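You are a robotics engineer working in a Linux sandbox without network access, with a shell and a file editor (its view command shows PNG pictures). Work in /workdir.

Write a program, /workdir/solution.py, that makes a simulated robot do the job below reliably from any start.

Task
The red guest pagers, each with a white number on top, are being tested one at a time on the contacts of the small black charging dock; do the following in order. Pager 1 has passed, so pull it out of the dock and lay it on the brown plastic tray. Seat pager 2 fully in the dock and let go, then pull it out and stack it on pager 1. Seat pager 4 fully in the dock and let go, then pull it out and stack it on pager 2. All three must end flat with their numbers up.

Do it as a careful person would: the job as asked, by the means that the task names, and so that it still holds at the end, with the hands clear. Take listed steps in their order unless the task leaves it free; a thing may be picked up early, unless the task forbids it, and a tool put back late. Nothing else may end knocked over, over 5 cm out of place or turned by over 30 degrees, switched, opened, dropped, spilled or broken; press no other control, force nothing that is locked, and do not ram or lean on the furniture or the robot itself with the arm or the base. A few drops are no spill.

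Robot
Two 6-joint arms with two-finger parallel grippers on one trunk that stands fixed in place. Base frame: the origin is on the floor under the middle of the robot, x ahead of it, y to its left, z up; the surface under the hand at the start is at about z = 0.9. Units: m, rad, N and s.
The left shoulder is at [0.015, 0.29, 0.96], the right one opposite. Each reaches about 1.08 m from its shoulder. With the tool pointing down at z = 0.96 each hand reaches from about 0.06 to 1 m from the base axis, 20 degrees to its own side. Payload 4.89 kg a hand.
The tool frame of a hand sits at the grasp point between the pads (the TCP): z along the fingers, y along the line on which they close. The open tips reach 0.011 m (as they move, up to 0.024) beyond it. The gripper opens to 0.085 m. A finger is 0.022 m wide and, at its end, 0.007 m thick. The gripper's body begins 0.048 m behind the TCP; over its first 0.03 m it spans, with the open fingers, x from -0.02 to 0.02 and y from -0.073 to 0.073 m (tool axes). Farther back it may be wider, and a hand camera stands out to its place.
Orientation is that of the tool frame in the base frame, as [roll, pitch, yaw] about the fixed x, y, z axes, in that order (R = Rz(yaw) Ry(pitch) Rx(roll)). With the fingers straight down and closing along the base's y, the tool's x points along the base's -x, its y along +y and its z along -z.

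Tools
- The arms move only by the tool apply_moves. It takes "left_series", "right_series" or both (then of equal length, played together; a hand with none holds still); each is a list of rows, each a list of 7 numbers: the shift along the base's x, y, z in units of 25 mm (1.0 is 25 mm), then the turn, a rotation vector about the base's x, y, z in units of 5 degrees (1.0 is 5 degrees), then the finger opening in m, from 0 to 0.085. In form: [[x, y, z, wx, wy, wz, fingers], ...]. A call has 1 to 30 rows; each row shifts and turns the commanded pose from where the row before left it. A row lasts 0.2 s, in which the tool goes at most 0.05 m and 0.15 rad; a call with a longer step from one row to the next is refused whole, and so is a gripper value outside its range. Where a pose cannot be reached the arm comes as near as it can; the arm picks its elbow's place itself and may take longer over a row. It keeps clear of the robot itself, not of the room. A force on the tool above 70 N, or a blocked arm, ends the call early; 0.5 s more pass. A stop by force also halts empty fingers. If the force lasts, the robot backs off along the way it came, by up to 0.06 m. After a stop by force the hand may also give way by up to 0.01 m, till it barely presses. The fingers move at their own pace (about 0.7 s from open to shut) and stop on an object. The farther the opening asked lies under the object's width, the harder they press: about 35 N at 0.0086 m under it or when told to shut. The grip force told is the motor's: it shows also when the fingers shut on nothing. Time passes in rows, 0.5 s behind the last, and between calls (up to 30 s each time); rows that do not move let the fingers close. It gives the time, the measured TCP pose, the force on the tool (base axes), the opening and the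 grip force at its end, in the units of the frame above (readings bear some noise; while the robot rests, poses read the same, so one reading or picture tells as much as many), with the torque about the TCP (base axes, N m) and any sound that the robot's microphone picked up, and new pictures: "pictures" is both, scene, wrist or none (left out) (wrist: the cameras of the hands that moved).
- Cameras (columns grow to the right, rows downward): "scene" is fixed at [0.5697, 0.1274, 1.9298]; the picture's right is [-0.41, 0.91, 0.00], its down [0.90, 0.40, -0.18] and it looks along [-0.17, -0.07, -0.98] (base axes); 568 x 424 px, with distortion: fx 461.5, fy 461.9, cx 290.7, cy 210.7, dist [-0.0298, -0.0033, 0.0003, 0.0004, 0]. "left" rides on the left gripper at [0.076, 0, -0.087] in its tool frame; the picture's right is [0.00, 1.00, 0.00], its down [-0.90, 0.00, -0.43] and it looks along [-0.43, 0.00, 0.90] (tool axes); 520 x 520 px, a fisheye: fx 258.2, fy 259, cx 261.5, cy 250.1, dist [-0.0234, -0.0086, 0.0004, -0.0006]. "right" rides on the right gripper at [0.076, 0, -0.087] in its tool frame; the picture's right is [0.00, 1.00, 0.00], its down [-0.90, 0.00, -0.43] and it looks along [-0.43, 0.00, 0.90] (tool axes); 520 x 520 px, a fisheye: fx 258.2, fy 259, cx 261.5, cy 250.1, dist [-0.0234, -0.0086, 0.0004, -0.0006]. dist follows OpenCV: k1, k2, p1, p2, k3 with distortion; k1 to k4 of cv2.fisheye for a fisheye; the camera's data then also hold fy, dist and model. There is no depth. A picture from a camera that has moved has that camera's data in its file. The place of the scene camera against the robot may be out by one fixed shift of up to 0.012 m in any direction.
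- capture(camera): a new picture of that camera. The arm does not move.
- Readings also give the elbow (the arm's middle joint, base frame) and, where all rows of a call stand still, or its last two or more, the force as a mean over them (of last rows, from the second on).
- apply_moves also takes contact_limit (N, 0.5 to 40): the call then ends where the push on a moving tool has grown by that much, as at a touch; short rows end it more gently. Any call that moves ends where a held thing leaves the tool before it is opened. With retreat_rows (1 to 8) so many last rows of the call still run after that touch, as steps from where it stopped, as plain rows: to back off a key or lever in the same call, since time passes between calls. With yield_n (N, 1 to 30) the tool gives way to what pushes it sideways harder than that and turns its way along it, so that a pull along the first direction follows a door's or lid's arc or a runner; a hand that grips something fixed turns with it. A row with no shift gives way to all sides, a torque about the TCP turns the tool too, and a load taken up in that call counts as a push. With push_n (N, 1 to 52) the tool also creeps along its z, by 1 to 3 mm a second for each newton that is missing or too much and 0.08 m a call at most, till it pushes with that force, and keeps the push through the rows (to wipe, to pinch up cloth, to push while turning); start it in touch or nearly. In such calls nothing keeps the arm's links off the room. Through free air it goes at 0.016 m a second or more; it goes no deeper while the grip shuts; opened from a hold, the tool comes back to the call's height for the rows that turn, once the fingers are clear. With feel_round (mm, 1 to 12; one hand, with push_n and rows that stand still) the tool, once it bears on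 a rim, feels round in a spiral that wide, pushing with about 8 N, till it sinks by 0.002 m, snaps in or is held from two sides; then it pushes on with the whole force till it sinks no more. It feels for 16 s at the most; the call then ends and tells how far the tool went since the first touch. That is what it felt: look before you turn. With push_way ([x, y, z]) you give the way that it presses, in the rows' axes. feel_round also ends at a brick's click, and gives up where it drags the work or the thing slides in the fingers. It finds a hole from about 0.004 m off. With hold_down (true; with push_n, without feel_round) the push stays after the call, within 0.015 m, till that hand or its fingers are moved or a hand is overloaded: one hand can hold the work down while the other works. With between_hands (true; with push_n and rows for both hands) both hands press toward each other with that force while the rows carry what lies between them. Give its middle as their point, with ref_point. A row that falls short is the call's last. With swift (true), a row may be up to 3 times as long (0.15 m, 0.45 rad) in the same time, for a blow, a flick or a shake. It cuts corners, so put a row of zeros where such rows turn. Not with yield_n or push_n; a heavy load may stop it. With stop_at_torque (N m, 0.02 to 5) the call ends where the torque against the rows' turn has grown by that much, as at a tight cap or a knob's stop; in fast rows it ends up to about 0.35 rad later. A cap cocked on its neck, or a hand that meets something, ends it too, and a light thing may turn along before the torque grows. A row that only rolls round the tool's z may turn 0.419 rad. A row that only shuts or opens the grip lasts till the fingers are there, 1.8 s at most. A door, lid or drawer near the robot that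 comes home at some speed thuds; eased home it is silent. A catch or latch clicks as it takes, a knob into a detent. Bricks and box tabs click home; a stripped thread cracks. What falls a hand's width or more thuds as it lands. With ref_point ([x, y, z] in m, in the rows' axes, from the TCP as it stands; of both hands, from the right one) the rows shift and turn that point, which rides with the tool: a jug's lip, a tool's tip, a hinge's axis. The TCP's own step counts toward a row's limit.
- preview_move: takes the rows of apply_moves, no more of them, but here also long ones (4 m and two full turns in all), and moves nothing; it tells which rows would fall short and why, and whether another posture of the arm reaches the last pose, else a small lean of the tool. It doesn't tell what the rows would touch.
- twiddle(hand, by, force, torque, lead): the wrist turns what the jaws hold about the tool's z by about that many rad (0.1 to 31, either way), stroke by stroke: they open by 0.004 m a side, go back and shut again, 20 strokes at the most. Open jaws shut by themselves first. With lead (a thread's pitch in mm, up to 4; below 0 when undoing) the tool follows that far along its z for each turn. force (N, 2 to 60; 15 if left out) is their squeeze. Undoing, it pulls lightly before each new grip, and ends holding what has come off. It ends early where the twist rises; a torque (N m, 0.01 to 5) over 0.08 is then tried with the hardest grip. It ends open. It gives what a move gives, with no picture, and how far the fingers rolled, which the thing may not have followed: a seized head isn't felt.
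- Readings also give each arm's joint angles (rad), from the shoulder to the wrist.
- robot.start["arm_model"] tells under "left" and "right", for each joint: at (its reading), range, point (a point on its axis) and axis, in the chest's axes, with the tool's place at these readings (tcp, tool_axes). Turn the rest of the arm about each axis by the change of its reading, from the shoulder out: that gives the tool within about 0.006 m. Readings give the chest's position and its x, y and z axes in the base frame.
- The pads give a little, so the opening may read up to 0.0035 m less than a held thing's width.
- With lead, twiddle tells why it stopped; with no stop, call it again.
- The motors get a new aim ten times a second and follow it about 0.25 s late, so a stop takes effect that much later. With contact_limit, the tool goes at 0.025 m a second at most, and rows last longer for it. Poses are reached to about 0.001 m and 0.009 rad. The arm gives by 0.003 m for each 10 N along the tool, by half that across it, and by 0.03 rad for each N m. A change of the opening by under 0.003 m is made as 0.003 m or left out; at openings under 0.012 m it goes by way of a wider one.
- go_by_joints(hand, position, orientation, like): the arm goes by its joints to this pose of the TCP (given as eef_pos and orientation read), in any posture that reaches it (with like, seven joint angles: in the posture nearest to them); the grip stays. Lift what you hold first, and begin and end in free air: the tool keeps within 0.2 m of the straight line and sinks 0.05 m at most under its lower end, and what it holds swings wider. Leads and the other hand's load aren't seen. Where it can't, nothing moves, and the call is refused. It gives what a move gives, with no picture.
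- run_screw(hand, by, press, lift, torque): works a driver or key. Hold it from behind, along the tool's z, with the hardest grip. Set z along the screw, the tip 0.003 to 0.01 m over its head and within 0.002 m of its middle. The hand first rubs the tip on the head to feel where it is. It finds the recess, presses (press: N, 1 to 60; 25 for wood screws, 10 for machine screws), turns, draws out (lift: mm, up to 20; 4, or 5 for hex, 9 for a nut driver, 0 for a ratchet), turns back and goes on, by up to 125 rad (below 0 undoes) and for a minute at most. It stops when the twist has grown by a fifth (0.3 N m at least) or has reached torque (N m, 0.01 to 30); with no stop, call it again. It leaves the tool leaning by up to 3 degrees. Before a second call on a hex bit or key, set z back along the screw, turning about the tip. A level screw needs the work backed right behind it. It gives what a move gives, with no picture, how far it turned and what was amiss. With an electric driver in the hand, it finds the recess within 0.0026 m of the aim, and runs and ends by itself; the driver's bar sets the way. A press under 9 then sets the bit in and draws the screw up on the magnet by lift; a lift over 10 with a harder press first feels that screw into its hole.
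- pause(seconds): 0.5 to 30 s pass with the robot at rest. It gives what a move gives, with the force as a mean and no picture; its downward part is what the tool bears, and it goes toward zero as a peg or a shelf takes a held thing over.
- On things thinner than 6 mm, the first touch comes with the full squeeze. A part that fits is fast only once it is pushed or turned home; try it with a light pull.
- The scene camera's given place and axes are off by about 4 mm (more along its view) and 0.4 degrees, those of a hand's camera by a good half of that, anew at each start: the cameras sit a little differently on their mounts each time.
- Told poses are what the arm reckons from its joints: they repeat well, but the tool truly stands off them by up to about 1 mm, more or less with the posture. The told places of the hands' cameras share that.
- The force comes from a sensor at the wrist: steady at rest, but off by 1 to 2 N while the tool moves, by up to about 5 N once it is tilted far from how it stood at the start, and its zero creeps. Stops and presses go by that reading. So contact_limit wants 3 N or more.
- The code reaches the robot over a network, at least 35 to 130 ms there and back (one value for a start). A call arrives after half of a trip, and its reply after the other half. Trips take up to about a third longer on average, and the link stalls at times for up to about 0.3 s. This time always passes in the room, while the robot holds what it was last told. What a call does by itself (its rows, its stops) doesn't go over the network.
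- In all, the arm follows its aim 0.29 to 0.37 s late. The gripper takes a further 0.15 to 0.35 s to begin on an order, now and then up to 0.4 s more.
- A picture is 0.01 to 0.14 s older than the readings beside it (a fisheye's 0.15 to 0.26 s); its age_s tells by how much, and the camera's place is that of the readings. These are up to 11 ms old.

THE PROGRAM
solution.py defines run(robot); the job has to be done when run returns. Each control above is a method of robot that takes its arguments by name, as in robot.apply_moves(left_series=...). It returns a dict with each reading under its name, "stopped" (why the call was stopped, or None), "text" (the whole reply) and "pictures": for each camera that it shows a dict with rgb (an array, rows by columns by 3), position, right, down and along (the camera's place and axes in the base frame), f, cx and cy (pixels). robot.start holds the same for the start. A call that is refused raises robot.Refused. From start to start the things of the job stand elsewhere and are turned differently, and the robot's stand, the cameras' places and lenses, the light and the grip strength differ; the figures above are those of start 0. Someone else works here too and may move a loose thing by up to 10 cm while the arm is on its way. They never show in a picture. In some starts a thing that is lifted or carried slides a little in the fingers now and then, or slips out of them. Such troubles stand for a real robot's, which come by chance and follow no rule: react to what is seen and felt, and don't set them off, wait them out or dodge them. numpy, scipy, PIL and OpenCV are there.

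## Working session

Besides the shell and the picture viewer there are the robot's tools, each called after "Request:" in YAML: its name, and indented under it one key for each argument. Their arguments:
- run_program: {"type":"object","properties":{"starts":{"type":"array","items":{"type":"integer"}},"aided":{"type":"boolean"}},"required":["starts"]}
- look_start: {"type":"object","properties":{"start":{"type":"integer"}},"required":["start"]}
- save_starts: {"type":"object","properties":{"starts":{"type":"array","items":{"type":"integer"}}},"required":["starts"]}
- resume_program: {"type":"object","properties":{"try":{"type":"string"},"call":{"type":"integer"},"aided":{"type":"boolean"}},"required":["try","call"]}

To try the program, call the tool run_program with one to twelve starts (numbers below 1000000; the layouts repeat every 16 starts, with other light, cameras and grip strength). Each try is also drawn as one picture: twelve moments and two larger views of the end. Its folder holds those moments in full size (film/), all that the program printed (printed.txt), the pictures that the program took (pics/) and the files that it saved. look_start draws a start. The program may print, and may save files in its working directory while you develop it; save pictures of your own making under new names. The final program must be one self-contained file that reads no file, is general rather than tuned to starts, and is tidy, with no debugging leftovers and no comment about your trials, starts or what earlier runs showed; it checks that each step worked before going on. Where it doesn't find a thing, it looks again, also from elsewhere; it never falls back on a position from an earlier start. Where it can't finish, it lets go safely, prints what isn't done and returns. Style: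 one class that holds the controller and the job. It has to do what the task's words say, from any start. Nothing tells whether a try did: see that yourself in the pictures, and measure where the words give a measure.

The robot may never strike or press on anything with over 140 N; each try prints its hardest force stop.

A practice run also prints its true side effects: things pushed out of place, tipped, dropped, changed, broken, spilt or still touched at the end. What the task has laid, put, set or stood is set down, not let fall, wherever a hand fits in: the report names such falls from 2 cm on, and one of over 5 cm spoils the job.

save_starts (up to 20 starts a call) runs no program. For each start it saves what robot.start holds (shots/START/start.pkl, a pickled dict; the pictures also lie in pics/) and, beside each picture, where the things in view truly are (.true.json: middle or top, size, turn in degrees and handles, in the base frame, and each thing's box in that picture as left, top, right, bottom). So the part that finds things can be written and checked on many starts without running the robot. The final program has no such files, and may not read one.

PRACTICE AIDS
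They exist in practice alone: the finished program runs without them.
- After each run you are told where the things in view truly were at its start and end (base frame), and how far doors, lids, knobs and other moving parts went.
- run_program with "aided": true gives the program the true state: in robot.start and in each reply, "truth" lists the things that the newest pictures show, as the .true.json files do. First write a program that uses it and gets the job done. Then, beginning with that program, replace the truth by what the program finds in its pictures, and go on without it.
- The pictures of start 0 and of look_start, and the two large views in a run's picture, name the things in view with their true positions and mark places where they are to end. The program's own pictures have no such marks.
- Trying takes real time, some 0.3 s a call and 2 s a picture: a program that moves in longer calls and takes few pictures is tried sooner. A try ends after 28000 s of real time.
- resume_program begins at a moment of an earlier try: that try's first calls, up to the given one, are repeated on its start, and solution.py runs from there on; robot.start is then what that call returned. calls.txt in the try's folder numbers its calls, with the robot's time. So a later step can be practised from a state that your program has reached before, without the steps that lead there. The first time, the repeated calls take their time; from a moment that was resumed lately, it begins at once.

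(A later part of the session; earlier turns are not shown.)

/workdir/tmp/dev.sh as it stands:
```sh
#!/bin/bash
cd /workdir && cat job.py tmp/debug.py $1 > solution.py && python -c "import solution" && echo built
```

View /workdir/tmp/m.png

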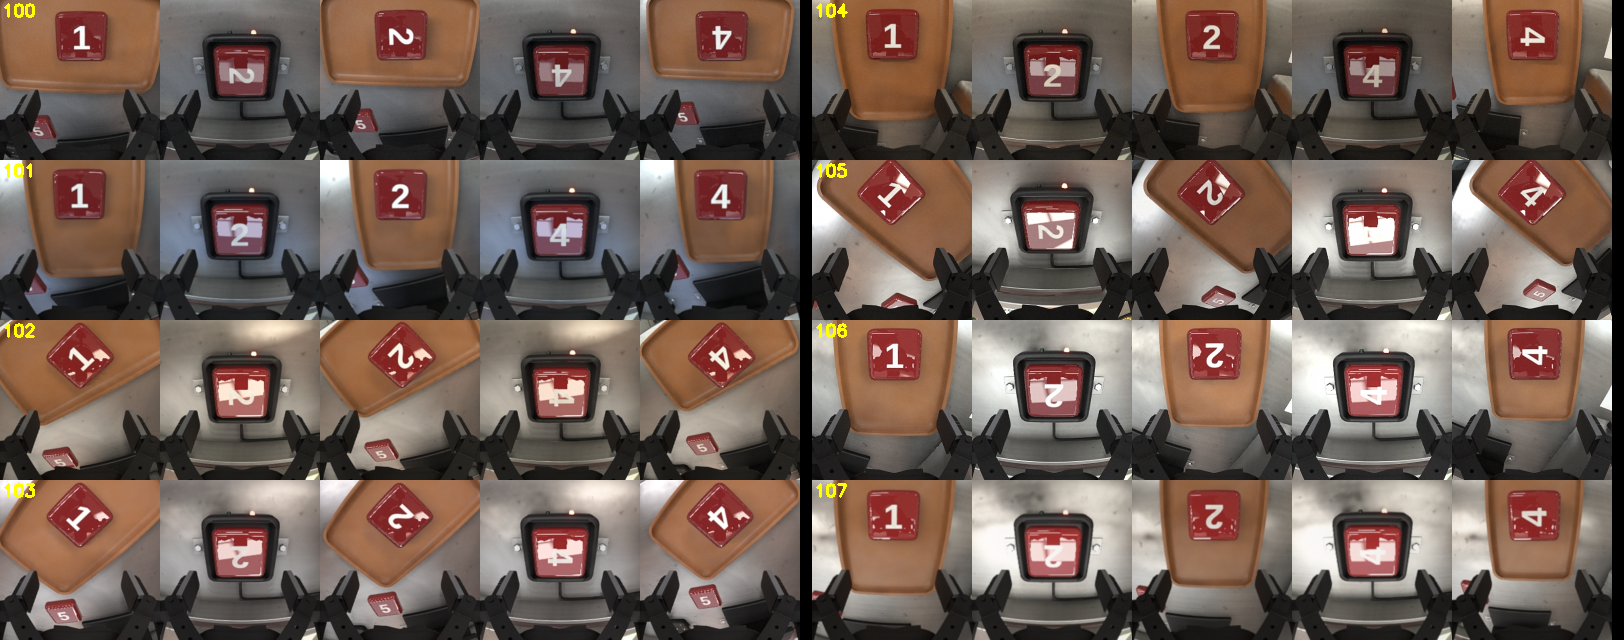

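Request:
run_program:
  starts: [108,109,110,111,112,113,114,115]

```text
start 108: the program ran to its end; ended at 172 s after 109 calls; force stops 0; side effects: none; picture: runs/017_start108/film.png
truly, at the start (base frame, m): guest pager middle [0.818, -0.04, 0.921], turned 90.0 degrees; order tray top [0.479, 0.203, 0.903], turned -118.0 degrees; guest pager middle [0.457, -0.026, 0.912], turned -88.0 degrees; pager dock top [0.818, -0.04, 0.91], turned -90.0 degrees; guest pager middle [0.636, -0.093, 0.912], turned -137.0 degrees; reader clear key middle [0.552, -0.303, 0.936], slid to -0.0 (shut 0.0, open 0.004); reader seven key middle [0.578, -0.303, 0.936], slid to -0.0 (shut 0.0, open 0.004); reader four key middle [0.604, -0.303, 0.936], slid to -0.0 (shut 0.0, open 0.004); teaspoon middle [0.448, -0.22, 0.907], turned 90.0 degrees; reader zero key middle [0.552, -0.33, 0.936], slid to -0.0 (shut 0.0, open 0.004); reader eight key middle [0.578, -0.33, 0.936], slid to -0.0 (shut 0.0, open 0.004); reader one key middle [0.63, -0.303, 0.936], slid to -0.0 (shut 0.0, open 0.004); reader five key middle [0.604, -0.33, 0.936], slid to -0.0 (shut 0.0, open 0.004); reader ok key middle [0.552, -0.357, 0.936], slid to -0.0 (shut 0.0, open 0.004); reader two key middle [0.63, -0.33, 0.936], slid to -0.0 (shut 0.0, open 0.004); reader nine key middle [0.578, -0.357, 0.936], slid to -0.0 (shut 0.0, open 0.004)
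truly, at the end (base frame, m): guest pager middle [0.479, 0.215, 0.916], turned 62.0 degrees; order tray top [0.479, 0.203, 0.903], turned -118.0 degrees; guest pager middle [0.478, 0.216, 0.94], turned -118.0 degrees; pager dock top [0.818, -0.04, 0.91], turned -90.0 degrees; guest pager middle [0.478, 0.216, 0.964], turned 152.0 degrees; paper napkin middle [0.448, 0.548, 0.9], its own corners [[0.548, 0.5, 0.9], [0.548, 0.5, 0.901], [0.348, 0.5, 0.9], [0.348, 0.5, 0.9]], 51% lying open; bain marie heat dial middle [0.564, 0.53, 0.95], turned to 270.0 degrees (shut 270.0, open 0.0)
truly, parts that move: reader clear key slides from 0 (shut) to 4 (open) mm: -0 at the start, -0 to -0 on the way, -0 at the end; reader seven key slides from 0 (shut) to 4 (open) mm: -0 at the start, -0 to -0 on the way, -0 at the end; reader four key slides from 0 (shut) to 4 (open) mm: -0 at the start, -0 to -0 on the way, -0 at the end; reader zero key slides from 0 (shut) to 4 (open) mm: -0 at the start, -0 to -0 on the way, -0 at the end; reader eight key slides from 0 (shut) to 4 (open) mm: -0 at the start, -0 to -0 on the way, -0 at the end; reader one key slides from 0 (shut) to 4 (open) mm: -0 at the start, -0 to -0 on the way, -0 at the end; reader five key slides from 0 (shut) to 4 (open) mm: -0 at the start, -0 to -0 on the way, -0 at the end; reader ok key slides from 0 (shut) to 4 (open) mm: -0 at the start, -0 to -0 on the way, -0 at the end
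Done: lay pager 1 on the tray.
Done: seat pager 2 in the dock.
Done: stack pager 2 on pager 1.
Done: seat pager 4 in the dock.
Done: stack pager 4 on pager 2.

start 109: the program ran to its end; ended at 224 s after 146 calls; force stops 0; side effects: none; picture: runs/017_start109/film.png
truly, at the start (base frame, m): guest pager middle [0.818, -0.04, 0.921], turned 90.0 degrees; order tray top [0.487, 0.305, 0.903], turned -90.0 degrees; guest pager middle [0.414, -0.001, 0.912], turned 162.0 degrees; pager dock top [0.818, -0.04, 0.91], turned -90.0 degrees; guest pager middle [0.604, -0.081, 0.912], turned -47.0 degrees; pan lid middle [0.737, 0.567, 1.13], turned -90.0 degrees; food pan middle [0.737, 0.567, 1.063], turned -90.0 degrees; bain marie heat dial middle [0.564, 0.53, 0.95], turned to 270.0 degrees (shut 270.0, open 0.0); checker switch middle [0.811, 0.24, 1.025], turned to -26.0 degrees (shut -26.0, open 26.0); reader clear key middle [0.552, -0.303, 0.936], slid to -0.0 (shut 0.0, open 0.004); reader seven key middle [0.578, -0.303, 0.936], slid to -0.0 (shut 0.0, open 0.004); reader four key middle [0.604, -0.303, 0.936], slid to -0.0 (shut 0.0, open 0.004); reader zero key middle [0.552, -0.33, 0.936], slid to -0.0 (shut 0.0, open 0.004); reader eight key middle [0.578, -0.33, 0.936], slid to -0.0 (shut 0.0, open 0.004); teaspoon middle [0.448, -0.22, 0.907], turned 90.0 degrees; reader one key middle [0.63, -0.303, 0.936], slid to -0.0 (shut 0.0, open 0.004)
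truly, at the end (base frame, m): guest pager middle [0.489, 0.315, 0.916], turned 2.0 degrees; order tray top [0.487, 0.305, 0.903], turned -90.0 degrees; guest pager middle [0.489, 0.315, 0.94], turned 2.0 degrees; pager dock top [0.818, -0.04, 0.91], turned -90.0 degrees; guest pager middle [0.489, 0.315, 0.964], turned -178.0 degrees; paper napkin middle [0.448, 0.548, 0.9], its own corners [[0.548, 0.5, 0.9], [0.548, 0.5, 0.901], [0.348, 0.5, 0.9], [0.348, 0.5, 0.9]], 51% lying open; bain marie heat dial middle [0.564, 0.53, 0.95], turned to 270.0 degrees (shut 270.0, open 0.0)
truly, parts that move: bain marie heat dial turns from 270 (shut) to 0 (open) degrees: 270 at the start, 270 to 270 on the way, 270 at the end; checker switch turns from -26 (shut) to 26 (open) degrees: -26 at the start, -26 to -26 on the way, -26 at the end; reader clear key slides from 0 (shut) to 4 (open) mm: -0 at the start, -0 to -0 on the way, -0 at the end; reader seven key slides from 0 (shut) to 4 (open) mm: -0 at the start, -0 to -0 on the way, -0 at the end; reader four key slides from 0 (shut) to 4 (open) mm: -0 at the start, -0 to -0 on the way, -0 at the end; reader zero key slides from 0 (shut) to 4 (open) mm: -0 at the start, -0 to -0 on the way, -0 at the end; reader eight key slides from 0 (shut) to 4 (open) mm: -0 at the start, -0 to -0 on the way, -0 at the end; reader one key slides from 0 (shut) to 4 (open) mm: -0 at the start, -0 to -0 on the way, -0 at the end
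Done: lay pager 1 on the tray.
Pager 2 slipped out of the fingers.
Done: seat pager 2 in the dock.
Pager 2 slipped out of the fingers.
Pager 2 slipped out of the fingers.
Done: stack pager 2 on pager 1.
Done: seat pager 4 in the dock.
Done: stack pager 4 on pager 2.

start 110: the program ran to its end; ended at 277 s after 157 calls; force stops 0; side effects: none; picture: runs/017_start110/film.png
truly, at the start (base frame, m): guest pager middle [0.768, -0.04, 0.921], turned 90.0 degrees; order tray top [0.433, 0.203, 0.903], turned -65.0 degrees; guest pager middle [0.465, -0.043, 0.912], turned -50.0 degrees; pager dock top [0.768, -0.04, 0.91], turned -90.0 degrees; guest pager middle [0.519, -0.207, 0.912], turned -95.0 degrees; reader clear key middle [0.502, -0.303, 0.936], slid to -0.0 (shut 0.0, open 0.004); reader seven key middle [0.528, -0.303, 0.936], slid to -0.0 (shut 0.0, open 0.004); reader four key middle [0.554, -0.303, 0.936], slid to -0.0 (shut 0.0, open 0.004); reader zero key middle [0.502, -0.33, 0.936], slid to -0.0 (shut 0.0, open 0.004); reader eight key middle [0.528, -0.33, 0.936], slid to -0.0 (shut 0.0, open 0.004); reader one key middle [0.58, -0.303, 0.936], slid to -0.0 (shut 0.0, open 0.004); reader five key middle [0.554, -0.33, 0.936], slid to -0.0 (shut 0.0, open 0.004); reader ok key middle [0.502, -0.357, 0.936], slid to -0.0 (shut 0.0, open 0.004); reader nine key middle [0.528, -0.357, 0.936], slid to -0.0 (shut 0.0, open 0.004); reader two key middle [0.58, -0.33, 0.936], slid to -0.0 (shut 0.0, open 0.004); reader six key middle [0.554, -0.357, 0.936], slid to -0.0 (shut 0.0, open 0.004)
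truly, at the end (base frame, m): guest pager middle [0.769, -0.035, 0.921], turned 90.0 degrees; order tray top [0.433, 0.203, 0.903], turned -65.0 degrees; guest pager middle [0.465, -0.043, 0.912], turned -50.0 degrees; pager dock top [0.768, -0.04, 0.91], turned -90.0 degrees; guest pager middle [0.519, -0.207, 0.912], turned -95.0 degrees; bain marie heat dial middle [0.514, 0.53, 0.95], turned to 270.0 degrees (shut 270.0, open 0.0); paper napkin middle [0.398, 0.548, 0.9], its own corners [[0.498, 0.5, 0.9], [0.498, 0.5, 0.901], [0.298, 0.5, 0.9], [0.298, 0.5, 0.9]], 51% lying open; juice key middle [0.612, -0.588, 1.024], slid to -0.0 (shut 0.0, open 0.004); soda key middle [0.612, -0.63, 1.024], slid to -0.0 (shut 0.0, open 0.004); pan lid middle [0.687, 0.567, 1.13], turned -90.0 degrees; clear key middle [0.612, -0.672, 1.024], slid to -0.0 (shut 0.0, open 0.004); cash key middle [0.612, -0.714, 1.024], slid to -0.0 (shut 0.0, open 0.004)
truly, parts that move: reader clear key slides from 0 (shut) to 4 (open) mm: -0 at the start, -0 to -0 on the way, -0 at the end; reader seven key slides from 0 (shut) to 4 (open) mm: -0 at the start, -0 to -0 on the way, -0 at the end; reader four key slides from 0 (shut) to 4 (open) mm: -0 at the start, -0 to -0 on the way, -0 at the end; reader zero key slides from 0 (shut) to 4 (open) mm: -0 at the start, -0 to -0 on the way, -0 at the end; reader eight key slides from 0 (shut) to 4 (open) mm: -0 at the start, -0 to -0 on the way, -0 at the end; reader one key slides from 0 (shut) to 4 (open) mm: -0 at the start, -0 to -0 on the way, -0 at the end; reader five key slides from 0 (shut) to 4 (open) mm: -0 at the start, -0 to -0 on the way, -0 at the end; reader ok key slides from 0 (shut) to 4 (open) mm: -0 at the start,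 -0 to -0 on the way, -0 at the end
Stopped: pager 1 doesn't stay in its place on the tray. Not done: lay pager 1 on the tray; seat pager 2 in the dock; stack pager 2 on pager 1; seat pager 4 in the dock; stack pager 4 on pager 2.

start 111: the program ran to its end; ended at 742 s after 521 calls; force stops 0; side effects: none; picture: runs/017_start111/film.png
truly, at the start (base frame, m): guest pager middle [0.768, 0.01, 0.921], turned 90.0 degrees; order tray top [0.446, 0.385, 0.903], turned -174.0 degrees; guest pager middle [0.499, 0.058, 0.912], turned 172.0 degrees; pager dock top [0.768, 0.01, 0.91], turned -90.0 degrees; guest pager middle [0.523, -0.149, 0.912], turned 138.0 degrees; reader four key middle [0.554, -0.253, 0.936], slid to -0.0 (shut 0.0, open 0.004); reader seven key middle [0.528, -0.253, 0.936], slid to -0.0 (shut 0.0, open 0.004); reader one key middle [0.58, -0.253, 0.936], slid to -0.0 (shut 0.0, open 0.004); reader clear key middle [0.502, -0.253, 0.936], slid to -0.0 (shut 0.0, open 0.004); reader five key middle [0.554, -0.28, 0.936], slid to -0.0 (shut 0.0, open 0.004); reader eight key middle [0.528, -0.28, 0.936], slid to -0.0 (shut 0.0, open 0.004); reader two key middle [0.58, -0.28, 0.936], slid to -0.0 (shut 0.0, open 0.004); reader zero key middle [0.502, -0.28, 0.936], slid to -0.0 (shut 0.0, open 0.004); guest pager middle [0.62, 0.17, 0.912], turned 90.0 degrees; reader six key middle [0.554, -0.307, 0.936], slid to -0.0 (shut 0.0, open 0.004); reader nine key middle [0.528, -0.307, 0.936], slid to -0.0 (shut 0.0, open 0.004)
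truly, at the end (base frame, m): guest pager middle [0.45, 0.361, 0.916], turned 4.0 degrees; order tray top [0.446, 0.385, 0.903], turned -174.0 degrees; guest pager middle [0.45, 0.361, 0.94], turned 94.0 degrees; pager dock top [0.768, 0.01, 0.91], turned -90.0 degrees; guest pager middle [0.621, 0.0, 0.912], turned -180.0 degrees; bain marie heat dial middle [0.514, 0.58, 0.95], turned to 270.0 degrees (shut 270.0, open 0.0); paper napkin middle [0.398, 0.598, 0.9], its own corners [[0.498, 0.55, 0.9], [0.498, 0.55, 0.901], [0.298, 0.55, 0.9], [0.298, 0.55, 0.9]], 51% lying open; juice key middle [0.612, -0.538, 1.024], slid to -0.0 (shut 0.0, open 0.004); soda key middle [0.612, -0.58, 1.024], slid to -0.0 (shut 0.0, open 0.004); clear key middle [0.612, -0.622, 1.024], slid to -0.0 (shut 0.0, open 0.004); cash key middle [0.612, -0.664, 1.024], slid to -0.0 (shut 0.0, open 0.004); pan lid middle [0.687, 0.617, 1.13], turned -90.0 degrees
truly, parts that move: reader four key slides from 0 (shut) to 4 (open) mm: -0 at the start, -0 to -0 on the way, -0 at the end; reader seven key slides from 0 (shut) to 4 (open) mm: -0 at the start, -0 to -0 on the way, -0 at the end; reader one key slides from 0 (shut) to 4 (open) mm: -0 at the start, -0 to -0 on the way, -0 at the end; reader clear key slides from 0 (shut) to 4 (open) mm: -0 at the start, -0 to -0 on the way, -0 at the end; reader five key slides from 0 (shut) to 4 (open) mm: -0 at the start, -0 to -0 on the way, -0 at the end; reader eight key slides from 0 (shut) to 4 (open) mm: -0 at the start, -0 to -0 on the way, -0 at the end; reader two key slides from 0 (shut) to 4 (open) mm: -0 at the start, -0 to -0 on the way, -0 at the end; reader zero key slides from 0 (shut) to 4 (open) mm: -0 at the start, -0 to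 -0 on the way, -0 at the end
Done: lay pager 1 on the tray.
Done: seat pager 2 in the dock.
Done: stack pager 2 on pager 1.
Pager 4 slipped out of the fingers.
Done: seat pager 4 in the dock.
Pager 4 slipped out of the fingers.
Stopped: pager 4 doesn't stay in its place on the tray. Not done: stack pager 4 on pager 2.

start 112: the program ran to its end; ended at 185 s after 115 calls; force stops 0; side effects: none; picture: runs/017_start112/film.png
truly, at the start (base frame, m): guest pager middle [0.768, -0.04, 0.921], turned 90.0 degrees; order tray top [0.408, 0.272, 0.903], turned -101.0 degrees; guest pager middle [0.415, -0.052, 0.912], turned -128.0 degrees; pager dock top [0.768, -0.04, 0.91], turned -90.0 degrees; guest pager middle [0.597, -0.151, 0.912], turned 99.0 degrees; reader one key middle [0.58, -0.303, 0.936], slid to -0.0 (shut 0.0, open 0.004); reader four key middle [0.554, -0.303, 0.936], slid to -0.0 (shut 0.0, open 0.004); reader seven key middle [0.528, -0.303, 0.936], slid to -0.0 (shut 0.0, open 0.004); reader two key middle [0.58, -0.33, 0.936], slid to -0.0 (shut 0.0, open 0.004); reader five key middle [0.554, -0.33, 0.936], slid to -0.0 (shut 0.0, open 0.004); reader clear key middle [0.502, -0.303, 0.936], slid to -0.0 (shut 0.0, open 0.004); reader eight key middle [0.528, -0.33, 0.936], slid to -0.0 (shut 0.0, open 0.004); reader three key middle [0.58, -0.357, 0.936], slid to -0.0 (shut 0.0, open 0.004); reader six key middle [0.554, -0.357, 0.936], slid to -0.0 (shut 0.0, open 0.004); card reader middle [0.58, -0.33, 0.916], turned -90.0 degrees; reader zero key middle [0.502, -0.33, 0.936], slid to -0.0 (shut 0.0, open 0.004)
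truly, at the end (base frame, m): guest pager middle [0.405, 0.281, 0.916], turned 78.0 degrees; order tray top [0.408, 0.272, 0.903], turned -101.0 degrees; guest pager middle [0.405, 0.282, 0.94], turned -102.0 degrees; pager dock top [0.768, -0.04, 0.91], turned -90.0 degrees; guest pager middle [0.405, 0.282, 0.964], turned 78.0 degrees; bain marie heat dial middle [0.514, 0.53, 0.95], turned to 270.0 degrees (shut 270.0, open 0.0); paper napkin middle [0.398, 0.548, 0.9], its own corners [[0.498, 0.5, 0.9], [0.498, 0.5, 0.901], [0.298, 0.5, 0.9], [0.298, 0.5, 0.9]], 51% lying open; juice key middle [0.612, -0.588, 1.024], slid to -0.0 (shut 0.0, open 0.004); soda key middle [0.612, -0.63, 1.024], slid to -0.0 (shut 0.0, open 0.004); pan lid middle [0.687, 0.567, 1.13], turned -90.0 degrees; clear key middle [0.612, -0.672, 1.024], slid to -0.0 (shut 0.0, open 0.004); cash key middle [0.612, -0.714, 1.024], slid to -0.0 (shut 0.0, open 0.004)
truly, parts that move: reader one key slides from 0 (shut) to 4 (open) mm: -0 at the start, -0 to -0 on the way, -0 at the end; reader four key slides from 0 (shut) to 4 (open) mm: -0 at the start, -0 to -0 on the way, -0 at the end; reader seven key slides from 0 (shut) to 4 (open) mm: -0 at the start, -0 to -0 on the way, -0 at the end; reader two key slides from 0 (shut) to 4 (open) mm: -0 at the start, -0 to -0 on the way, -0 at the end; reader five key slides from 0 (shut) to 4 (open) mm: -0 at the start, -0 to -0 on the way, -0 at the end; reader clear key slides from 0 (shut) to 4 (open) mm: -0 at the start, -0 to -0 on the way, -0 at the end; reader eight key slides from 0 (shut) to 4 (open) mm: -0 at the start, -0 to -0 on the way, -0 at the end; reader three key slides from 0 (shut) to 4 (open) mm: -0 at the start, -0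 to -0 on the way, -0 at the end
Done: lay pager 1 on the tray.
Done: seat pager 2 in the dock.
Pager 2 slipped out of the fingers.
Done: stack pager 2 on pager 1.
Done: seat pager 4 in the dock.
Done: stack pager 4 on pager 2.

start 113: the program ran to its end; ended at 180 s after 110 calls; force stops 0; side effects: none; picture: runs/017_start113/film.png
truly, at the start (base frame, m): guest pager middle [0.768, -0.04, 0.921], turned 90.0 degrees; order tray top [0.419, 0.248, 0.903], turned 60.0 degrees; guest pager middle [0.511, -0.091, 0.912], turned -63.0 degrees; pager dock top [0.768, -0.04, 0.91], turned -90.0 degrees; guest pager middle [0.603, -0.203, 0.912], turned 121.0 degrees; reader clear key middle [0.502, -0.303, 0.936], slid to -0.0 (shut 0.0, open 0.004); reader seven key middle [0.528, -0.303, 0.936], slid to -0.0 (shut 0.0, open 0.004); reader zero key middle [0.502, -0.33, 0.936], slid to -0.0 (shut 0.0, open 0.004); reader eight key middle [0.528, -0.33, 0.936], slid to -0.0 (shut 0.0, open 0.004); reader four key middle [0.554, -0.303, 0.936], slid to -0.0 (shut 0.0, open 0.004); reader ok key middle [0.502, -0.357, 0.936], slid to -0.0 (shut 0.0, open 0.004); reader five key middle [0.554, -0.33, 0.936], slid to -0.0 (shut 0.0, open 0.004); reader nine key middle [0.528, -0.357, 0.936], slid to -0.0 (shut 0.0, open 0.004); reader one key middle [0.58, -0.303, 0.936], slid to -0.0 (shut 0.0, open 0.004); reader six key middle [0.554, -0.357, 0.936], slid to -0.0 (shut 0.0, open 0.004); reader two key middle [0.58, -0.33, 0.936], slid to -0.0 (shut 0.0, open 0.004)
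truly, at the end (base frame, m): guest pager middle [0.405, 0.256, 0.916], turned 60.0 degrees; order tray top [0.419, 0.248, 0.903], turned 60.0 degrees; guest pager middle [0.405, 0.256, 0.94], turned -120.0 degrees; pager dock top [0.768, -0.04, 0.91], turned -90.0 degrees; guest pager middle [0.405, 0.257, 0.964], turned 60.0 degrees; bain marie heat dial middle [0.514, 0.53, 0.95], turned to 270.0 degrees (shut 270.0, open 0.0); paper napkin middle [0.398, 0.548, 0.9], its own corners [[0.498, 0.5, 0.9], [0.498, 0.5, 0.901], [0.298, 0.5, 0.9], [0.298, 0.5, 0.9]], 51% lying open; juice key middle [0.612, -0.588, 1.024], slid to -0.0 (shut 0.0, open 0.004); soda key middle [0.612, -0.63, 1.024], slid to -0.0 (shut 0.0, open 0.004); pan lid middle [0.687, 0.567, 1.13], turned -90.0 degrees; clear key middle [0.612, -0.672, 1.024], slid to -0.0 (shut 0.0, open 0.004); cash key middle [0.612, -0.714, 1.024], slid to -0.0 (shut 0.0, open 0.004)
truly, parts that move: reader clear key slides from 0 (shut) to 4 (open) mm: -0 at the start, -0 to -0 on the way, -0 at the end; reader seven key slides from 0 (shut) to 4 (open) mm: -0 at the start, -0 to -0 on the way, -0 at the end; reader zero key slides from 0 (shut) to 4 (open) mm: -0 at the start, -0 to -0 on the way, -0 at the end; reader eight key slides from 0 (shut) to 4 (open) mm: -0 at the start, -0 to -0 on the way, -0 at the end; reader four key slides from 0 (shut) to 4 (open) mm: -0 at the start, -0 to -0 on the way, -0 at the end; reader ok key slides from 0 (shut) to 4 (open) mm: -0 at the start, -0 to -0 on the way, -0 at the end; reader five key slides from 0 (shut) to 4 (open) mm: -0 at the start, -0 to -0 on the way, -0 at the end; reader nine key slides from 0 (shut) to 4 (open) mm: -0 at the start, -0 to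 -0 on the way, -0 at the end
Done: lay pager 1 on the tray.
Done: seat pager 2 in the dock.
Done: stack pager 2 on pager 1.
Done: seat pager 4 in the dock.
Done: stack pager 4 on pager 2.

start 114: the program ran to its end; ended at 191 s after 119 calls; force stops 0; side effects: none; picture: runs/017_start114/film.png
truly, at the start (base frame, m): guest pager middle [0.818, -0.09, 0.921], turned 90.0 degrees; order tray top [0.541, 0.24, 0.903], turned 174.0 degrees; guest pager middle [0.519, -0.105, 0.912], turned 126.0 degrees; pager dock top [0.818, -0.09, 0.91], turned -90.0 degrees; guest pager middle [0.615, -0.27, 0.912], turned -80.0 degrees; reader clear key middle [0.552, -0.353, 0.936], slid to -0.0 (shut 0.0, open 0.004); reader seven key middle [0.578, -0.353, 0.936], slid to -0.0 (shut 0.0, open 0.004); reader zero key middle [0.552, -0.38, 0.936], slid to -0.0 (shut 0.0, open 0.004); reader four key middle [0.604, -0.353, 0.936], slid to -0.0 (shut 0.0, open 0.004); reader eight key middle [0.578, -0.38, 0.936], slid to -0.0 (shut 0.0, open 0.004); teaspoon middle [0.448, -0.27, 0.907], turned 90.0 degrees; reader ok key middle [0.552, -0.407, 0.936], slid to -0.0 (shut 0.0, open 0.004); reader five key middle [0.604, -0.38, 0.936], slid to -0.0 (shut 0.0, open 0.004); reader one key middle [0.63, -0.353, 0.936], slid to -0.0 (shut 0.0, open 0.004); reader nine key middle [0.578, -0.407, 0.936], slid to -0.0 (shut 0.0, open 0.004); reader two key middle [0.63, -0.38, 0.936], slid to -0.0 (shut 0.0, open 0.004)
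truly, at the end (base frame, m): guest pager middle [0.549, 0.24, 0.916], turned 84.0 degrees; order tray top [0.541, 0.24, 0.903], turned 174.0 degrees; guest pager middle [0.548, 0.24, 0.94], turned 84.0 degrees; pager dock top [0.818, -0.09, 0.91], turned -90.0 degrees; guest pager middle [0.546, 0.24, 0.964], turned -96.0 degrees; paper napkin middle [0.448, 0.498, 0.9], its own corners [[0.548, 0.45, 0.9], [0.548, 0.45, 0.901], [0.348, 0.45, 0.9], [0.348, 0.45, 0.9]], 51% lying open; bain marie heat dial middle [0.564, 0.48, 0.95], turned to 270.0 degrees (shut 270.0, open 0.0)
truly, parts that move: reader clear key slides from 0 (shut) to 4 (open) mm: -0 at the start, -0 to -0 on the way, -0 at the end; reader seven key slides from 0 (shut) to 4 (open) mm: -0 at the start, -0 to -0 on the way, -0 at the end; reader zero key slides from 0 (shut) to 4 (open) mm: -0 at the start, -0 to -0 on the way, -0 at the end; reader four key slides from 0 (shut) to 4 (open) mm: -0 at the start, -0 to -0 on the way, -0 at the end; reader eight key slides from 0 (shut) to 4 (open) mm: -0 at the start, -0 to -0 on the way, -0 at the end; reader ok key slides from 0 (shut) to 4 (open) mm: -0 at the start, -0 to -0 on the way, -0 at the end; reader five key slides from 0 (shut) to 4 (open) mm: -0 at the start, -0 to -0 on the way, -0 at the end; reader one key slides from 0 (shut) to 4 (open) mm: -0 at the start, -0 to -0 on the way, -0 at the end
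Pager 1 slipped out of the fingers.
Done: lay pager 1 on the tray.
Done: seat pager 2 in the dock.
Done: stack pager 2 on pager 1.
Done: seat pager 4 in the dock.
Done: stack pager 4 on pager 2.

start 115: the program ran to its end; ended at 41 s after 28 calls; force stops 0; side effects: none; picture: runs/017_start115/film.png
truly, at the start (base frame, m): guest pager middle [0.718, 0.01, 0.921], turned 90.0 degrees; order tray top [0.474, 0.374, 0.903], turned -1.0 degrees; guest pager middle [0.332, 0.068, 0.912], turned 161.0 degrees; pager dock top [0.718, 0.01, 0.91], turned -90.0 degrees; guest pager middle [0.463, -0.032, 0.912], turned -127.0 degrees; checker switch middle [0.711, 0.29, 1.025], turned to -26.0 degrees (shut -26.0, open 26.0); order tray middle [0.474, 0.374, 0.907], turned -1.0 degrees; reader clear key middle [0.452, -0.253, 0.936], slid to -0.0 (shut 0.0, open 0.004); reader seven key middle [0.478, -0.253, 0.936], slid to -0.0 (shut 0.0, open 0.004); reader four key middle [0.504, -0.253, 0.936], slid to -0.0 (shut 0.0, open 0.004); guest pager middle [0.57, 0.17, 0.912], turned 90.0 degrees; reader one key middle [0.53, -0.253, 0.936], slid to -0.0 (shut 0.0, open 0.004); reader zero key middle [0.452, -0.28, 0.936], slid to -0.0 (shut 0.0, open 0.004); reader eight key middle [0.478, -0.28, 0.936], slid to -0.0 (shut 0.0, open 0.004); teaspoon middle [0.348, -0.17, 0.907], turned 90.0 degrees; reader five key middle [0.504, -0.28, 0.936], slid to -0.0 (shut 0.0, open 0.004)
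truly, at the end (base frame, m): guest pager middle [0.718, 0.01, 0.921], turned 90.0 degrees; order tray top [0.474, 0.374, 0.903], turned -1.0 degrees; guest pager middle [0.332, 0.068, 0.912], turned 161.0 degrees; pager dock top [0.718, 0.01, 0.91], turned -90.0 degrees; guest pager middle [0.463, -0.032, 0.912], turned -127.0 degrees; juice key middle [0.562, -0.538, 1.024], slid to -0.0 (shut 0.0, open 0.004); soda key middle [0.562, -0.58, 1.024], slid to -0.0 (shut 0.0, open 0.004); clear key middle [0.562, -0.622, 1.024], slid to -0.0 (shut 0.0, open 0.004); bain marie heat dial middle [0.464, 0.58, 0.95], turned to 270.0 degrees (shut 270.0, open 0.0); pan lid middle [0.637, 0.617, 1.13], turned -90.0 degrees; cash key middle [0.562, -0.664, 1.024], slid to -0.0 (shut 0.0, open 0.004); paper napkin middle [0.348, 0.598, 0.9], its own corners [[0.448, 0.55, 0.9], [0.448, 0.55, 0.901], [0.248, 0.55, 0.9], [0.248, 0.55, 0.9]], 51% lying open; burger key middle [0.61, -0.538, 1.024], slid to -0.0 (shut 0.0, open 0.004); hot dog key middle [0.61, -0.58, 1.024], slid to -0.0 (shut 0.0, open 0.004); ayran key middle [0.61, -0.622, 1.024], slid to -0.0 (shut 0.0, open 0.004); food pan middle [0.637, 0.617, 1.063], turned -90.0 degrees
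truly, parts that move: checker switch turns from -26 (shut) to 26 (open) degrees: -26 at the start, -26 to -26 on the way, -26 at the end; reader clear key slides from 0 (shut) to 4 (open) mm: -0 at the start, -0 to -0 on the way, -0 at the end; reader seven key slides from 0 (shut) to 4 (open) mm: -0 at the start, -0 to -0 on the way, -0 at the end; reader four key slides from 0 (shut) to 4 (open) mm: -0 at the start, -0 to -0 on the way, -0 at the end; reader one key slides from 0 (shut) to 4 (open) mm: -0 at the start, -0 to -0 on the way, -0 at the end; reader zero key slides from 0 (shut) to 4 (open) mm: -0 at the start, -0 to -0 on the way, -0 at the end; reader eight key slides from 0 (shut) to 4 (open) mm: -0 at the start, -0 to -0 on the way, -0 at the end; reader five key slides from 0 (shut) to 4 (open) mm: -0 at the start, -0 to -0 on the way, -0 at the end
Stopped: the dock can't be made out from close by. Not done: lay pager 1 on the tray; seat pager 2 in the dock; stack pager 2 on pager 1; seat pager 4 in the dock; stack pager 4 on pager 2.
```

```bash
cd /workdir; ls runs/017_start115/pics/*.png; cat > tmp/tile.py <<'EOF'
import sys,cv2,glob,numpy as np
run=sys.argv[1]; a,b=int(sys.argv[2]),int(sys.argv[3]); step=int(sys.argv[4]) if len(sys.argv)>4 else 1; s=int(sys.argv[5]) if len(sys.argv)>5 else 400
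fs=[f for f in sorted(glob.glob(f'runs/{run}/pics/*.png')) if a<=int(f.split('/')[-1].split('_')[0])<=b][::step]
n=1600//s; T=[]
for f in fs:
    im=cv2.resize(cv2.imread(f),(s,s),interpolation=cv2.INTER_AREA); cv2.putText(im,f.split('/')[-1][:-4],(2,16),0,0.55,(0,255,255),2); T.append(im)
while len(T)%n: T.append(T[0]*0)
cv2.imwrite('tmp/m.png',np.vstack([np.hstack(T[i:i+n]) for i in range(0,len(T),n)]))
EOF
python tmp/tile.py 017_start115 1 999; cp tmp/m.png tmp/m2.png; python tmp/tile.py 017_start110 1 50
```

```text
runs/017_start115/pics/000_left.png
runs/017_start115/pics/000_right.png
runs/017_start115/pics/000_scene.png
runs/017_start115/pics/004_scene.png
runs/017_start115/pics/007_right.png
runs/017_start115/pics/010_right.png
runs/017_start115/pics/012_right.png
runs/017_start115/pics/014_right.png
runs/017_start115/pics/016_right.png
runs/017_start115/pics/019_right.png
runs/017_start115/pics/021_right.png
runs/017_start115/pics/024_right.png
runs/017_start115/pics/026_right.png
runs/017_start115/pics/028_right.png
runs/017_start115/pics/030_right.png
```

View /workdir/tmp/m2.png

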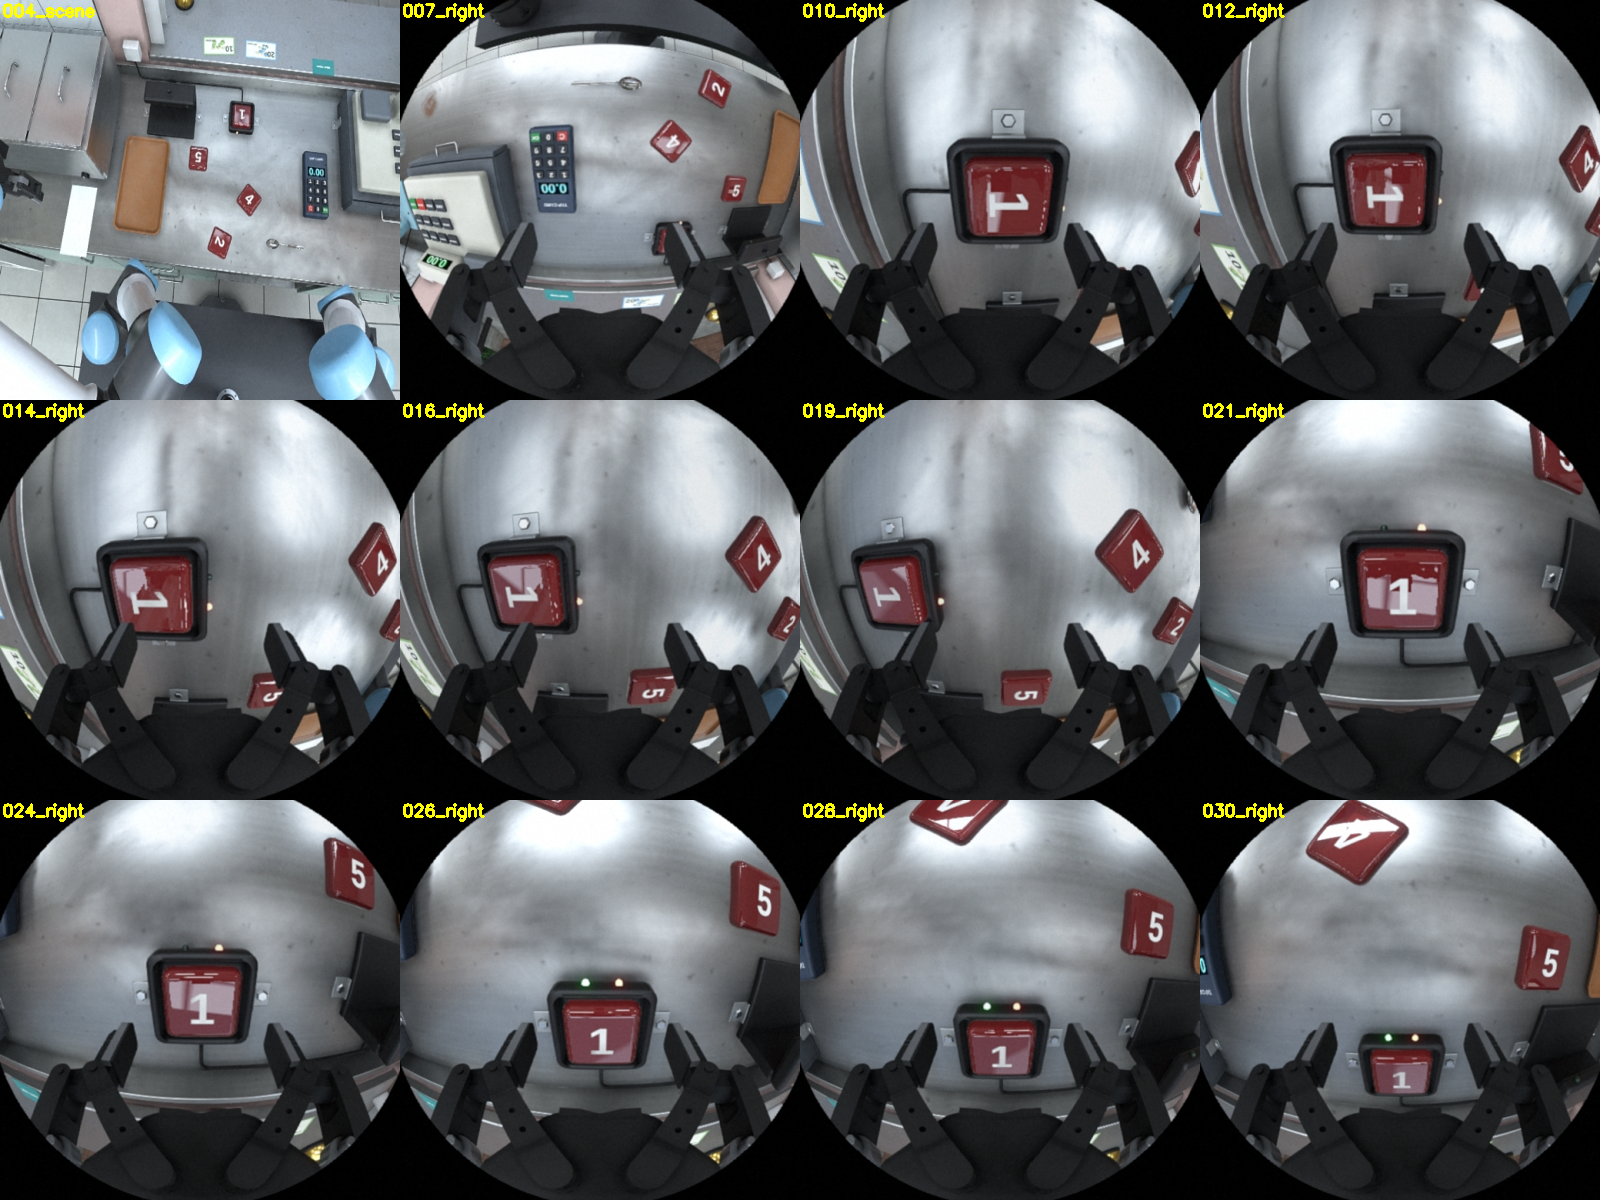

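View /workdir/tmp/m.png

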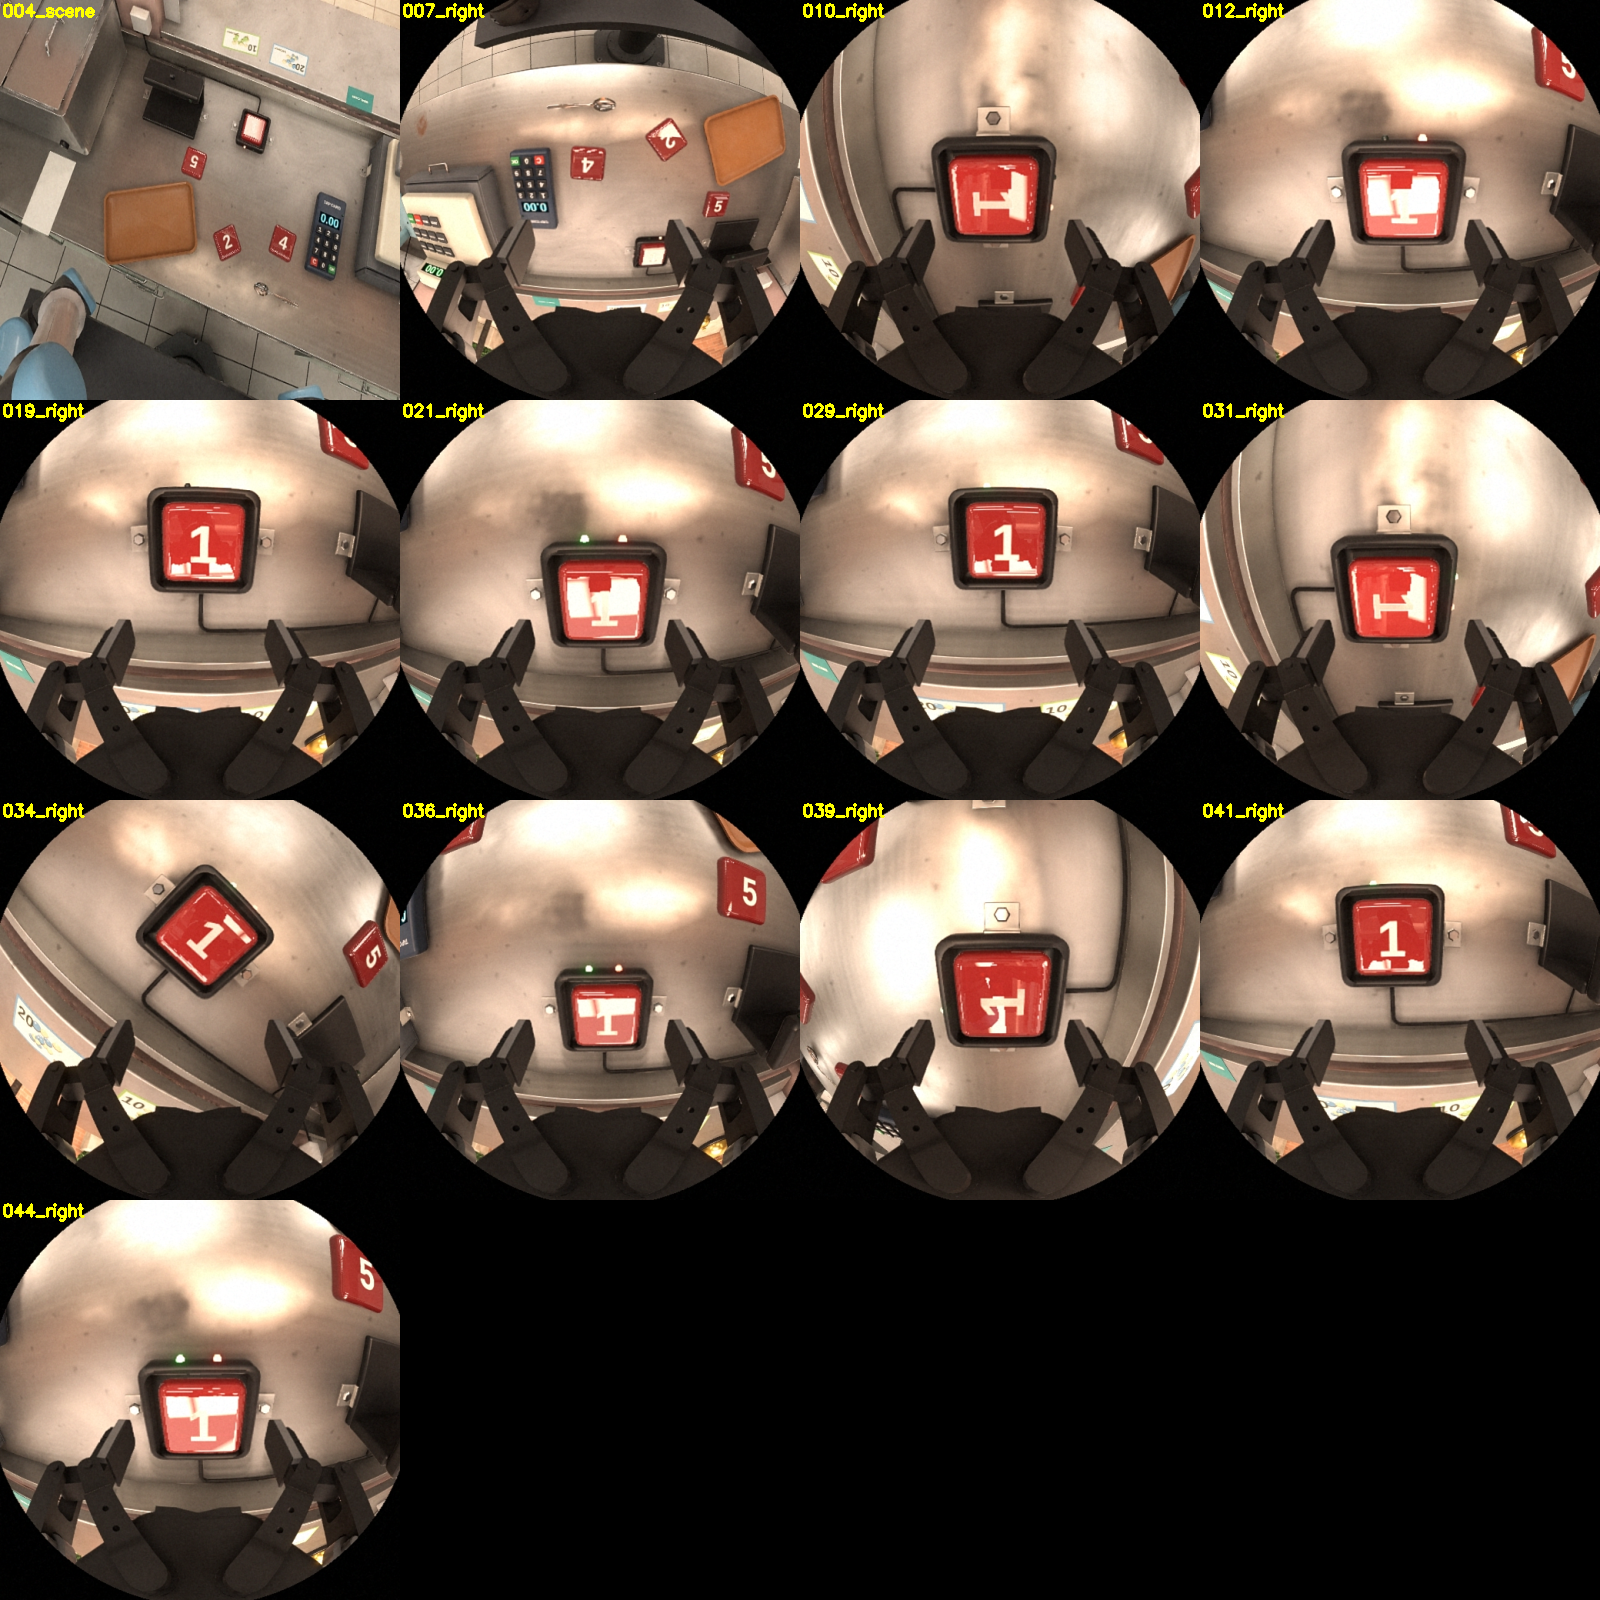

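```bash
cd /workdir; tmp/dev.sh; python tmp/tile.py 017_start111 130 260 1 266
```

```text
built
```

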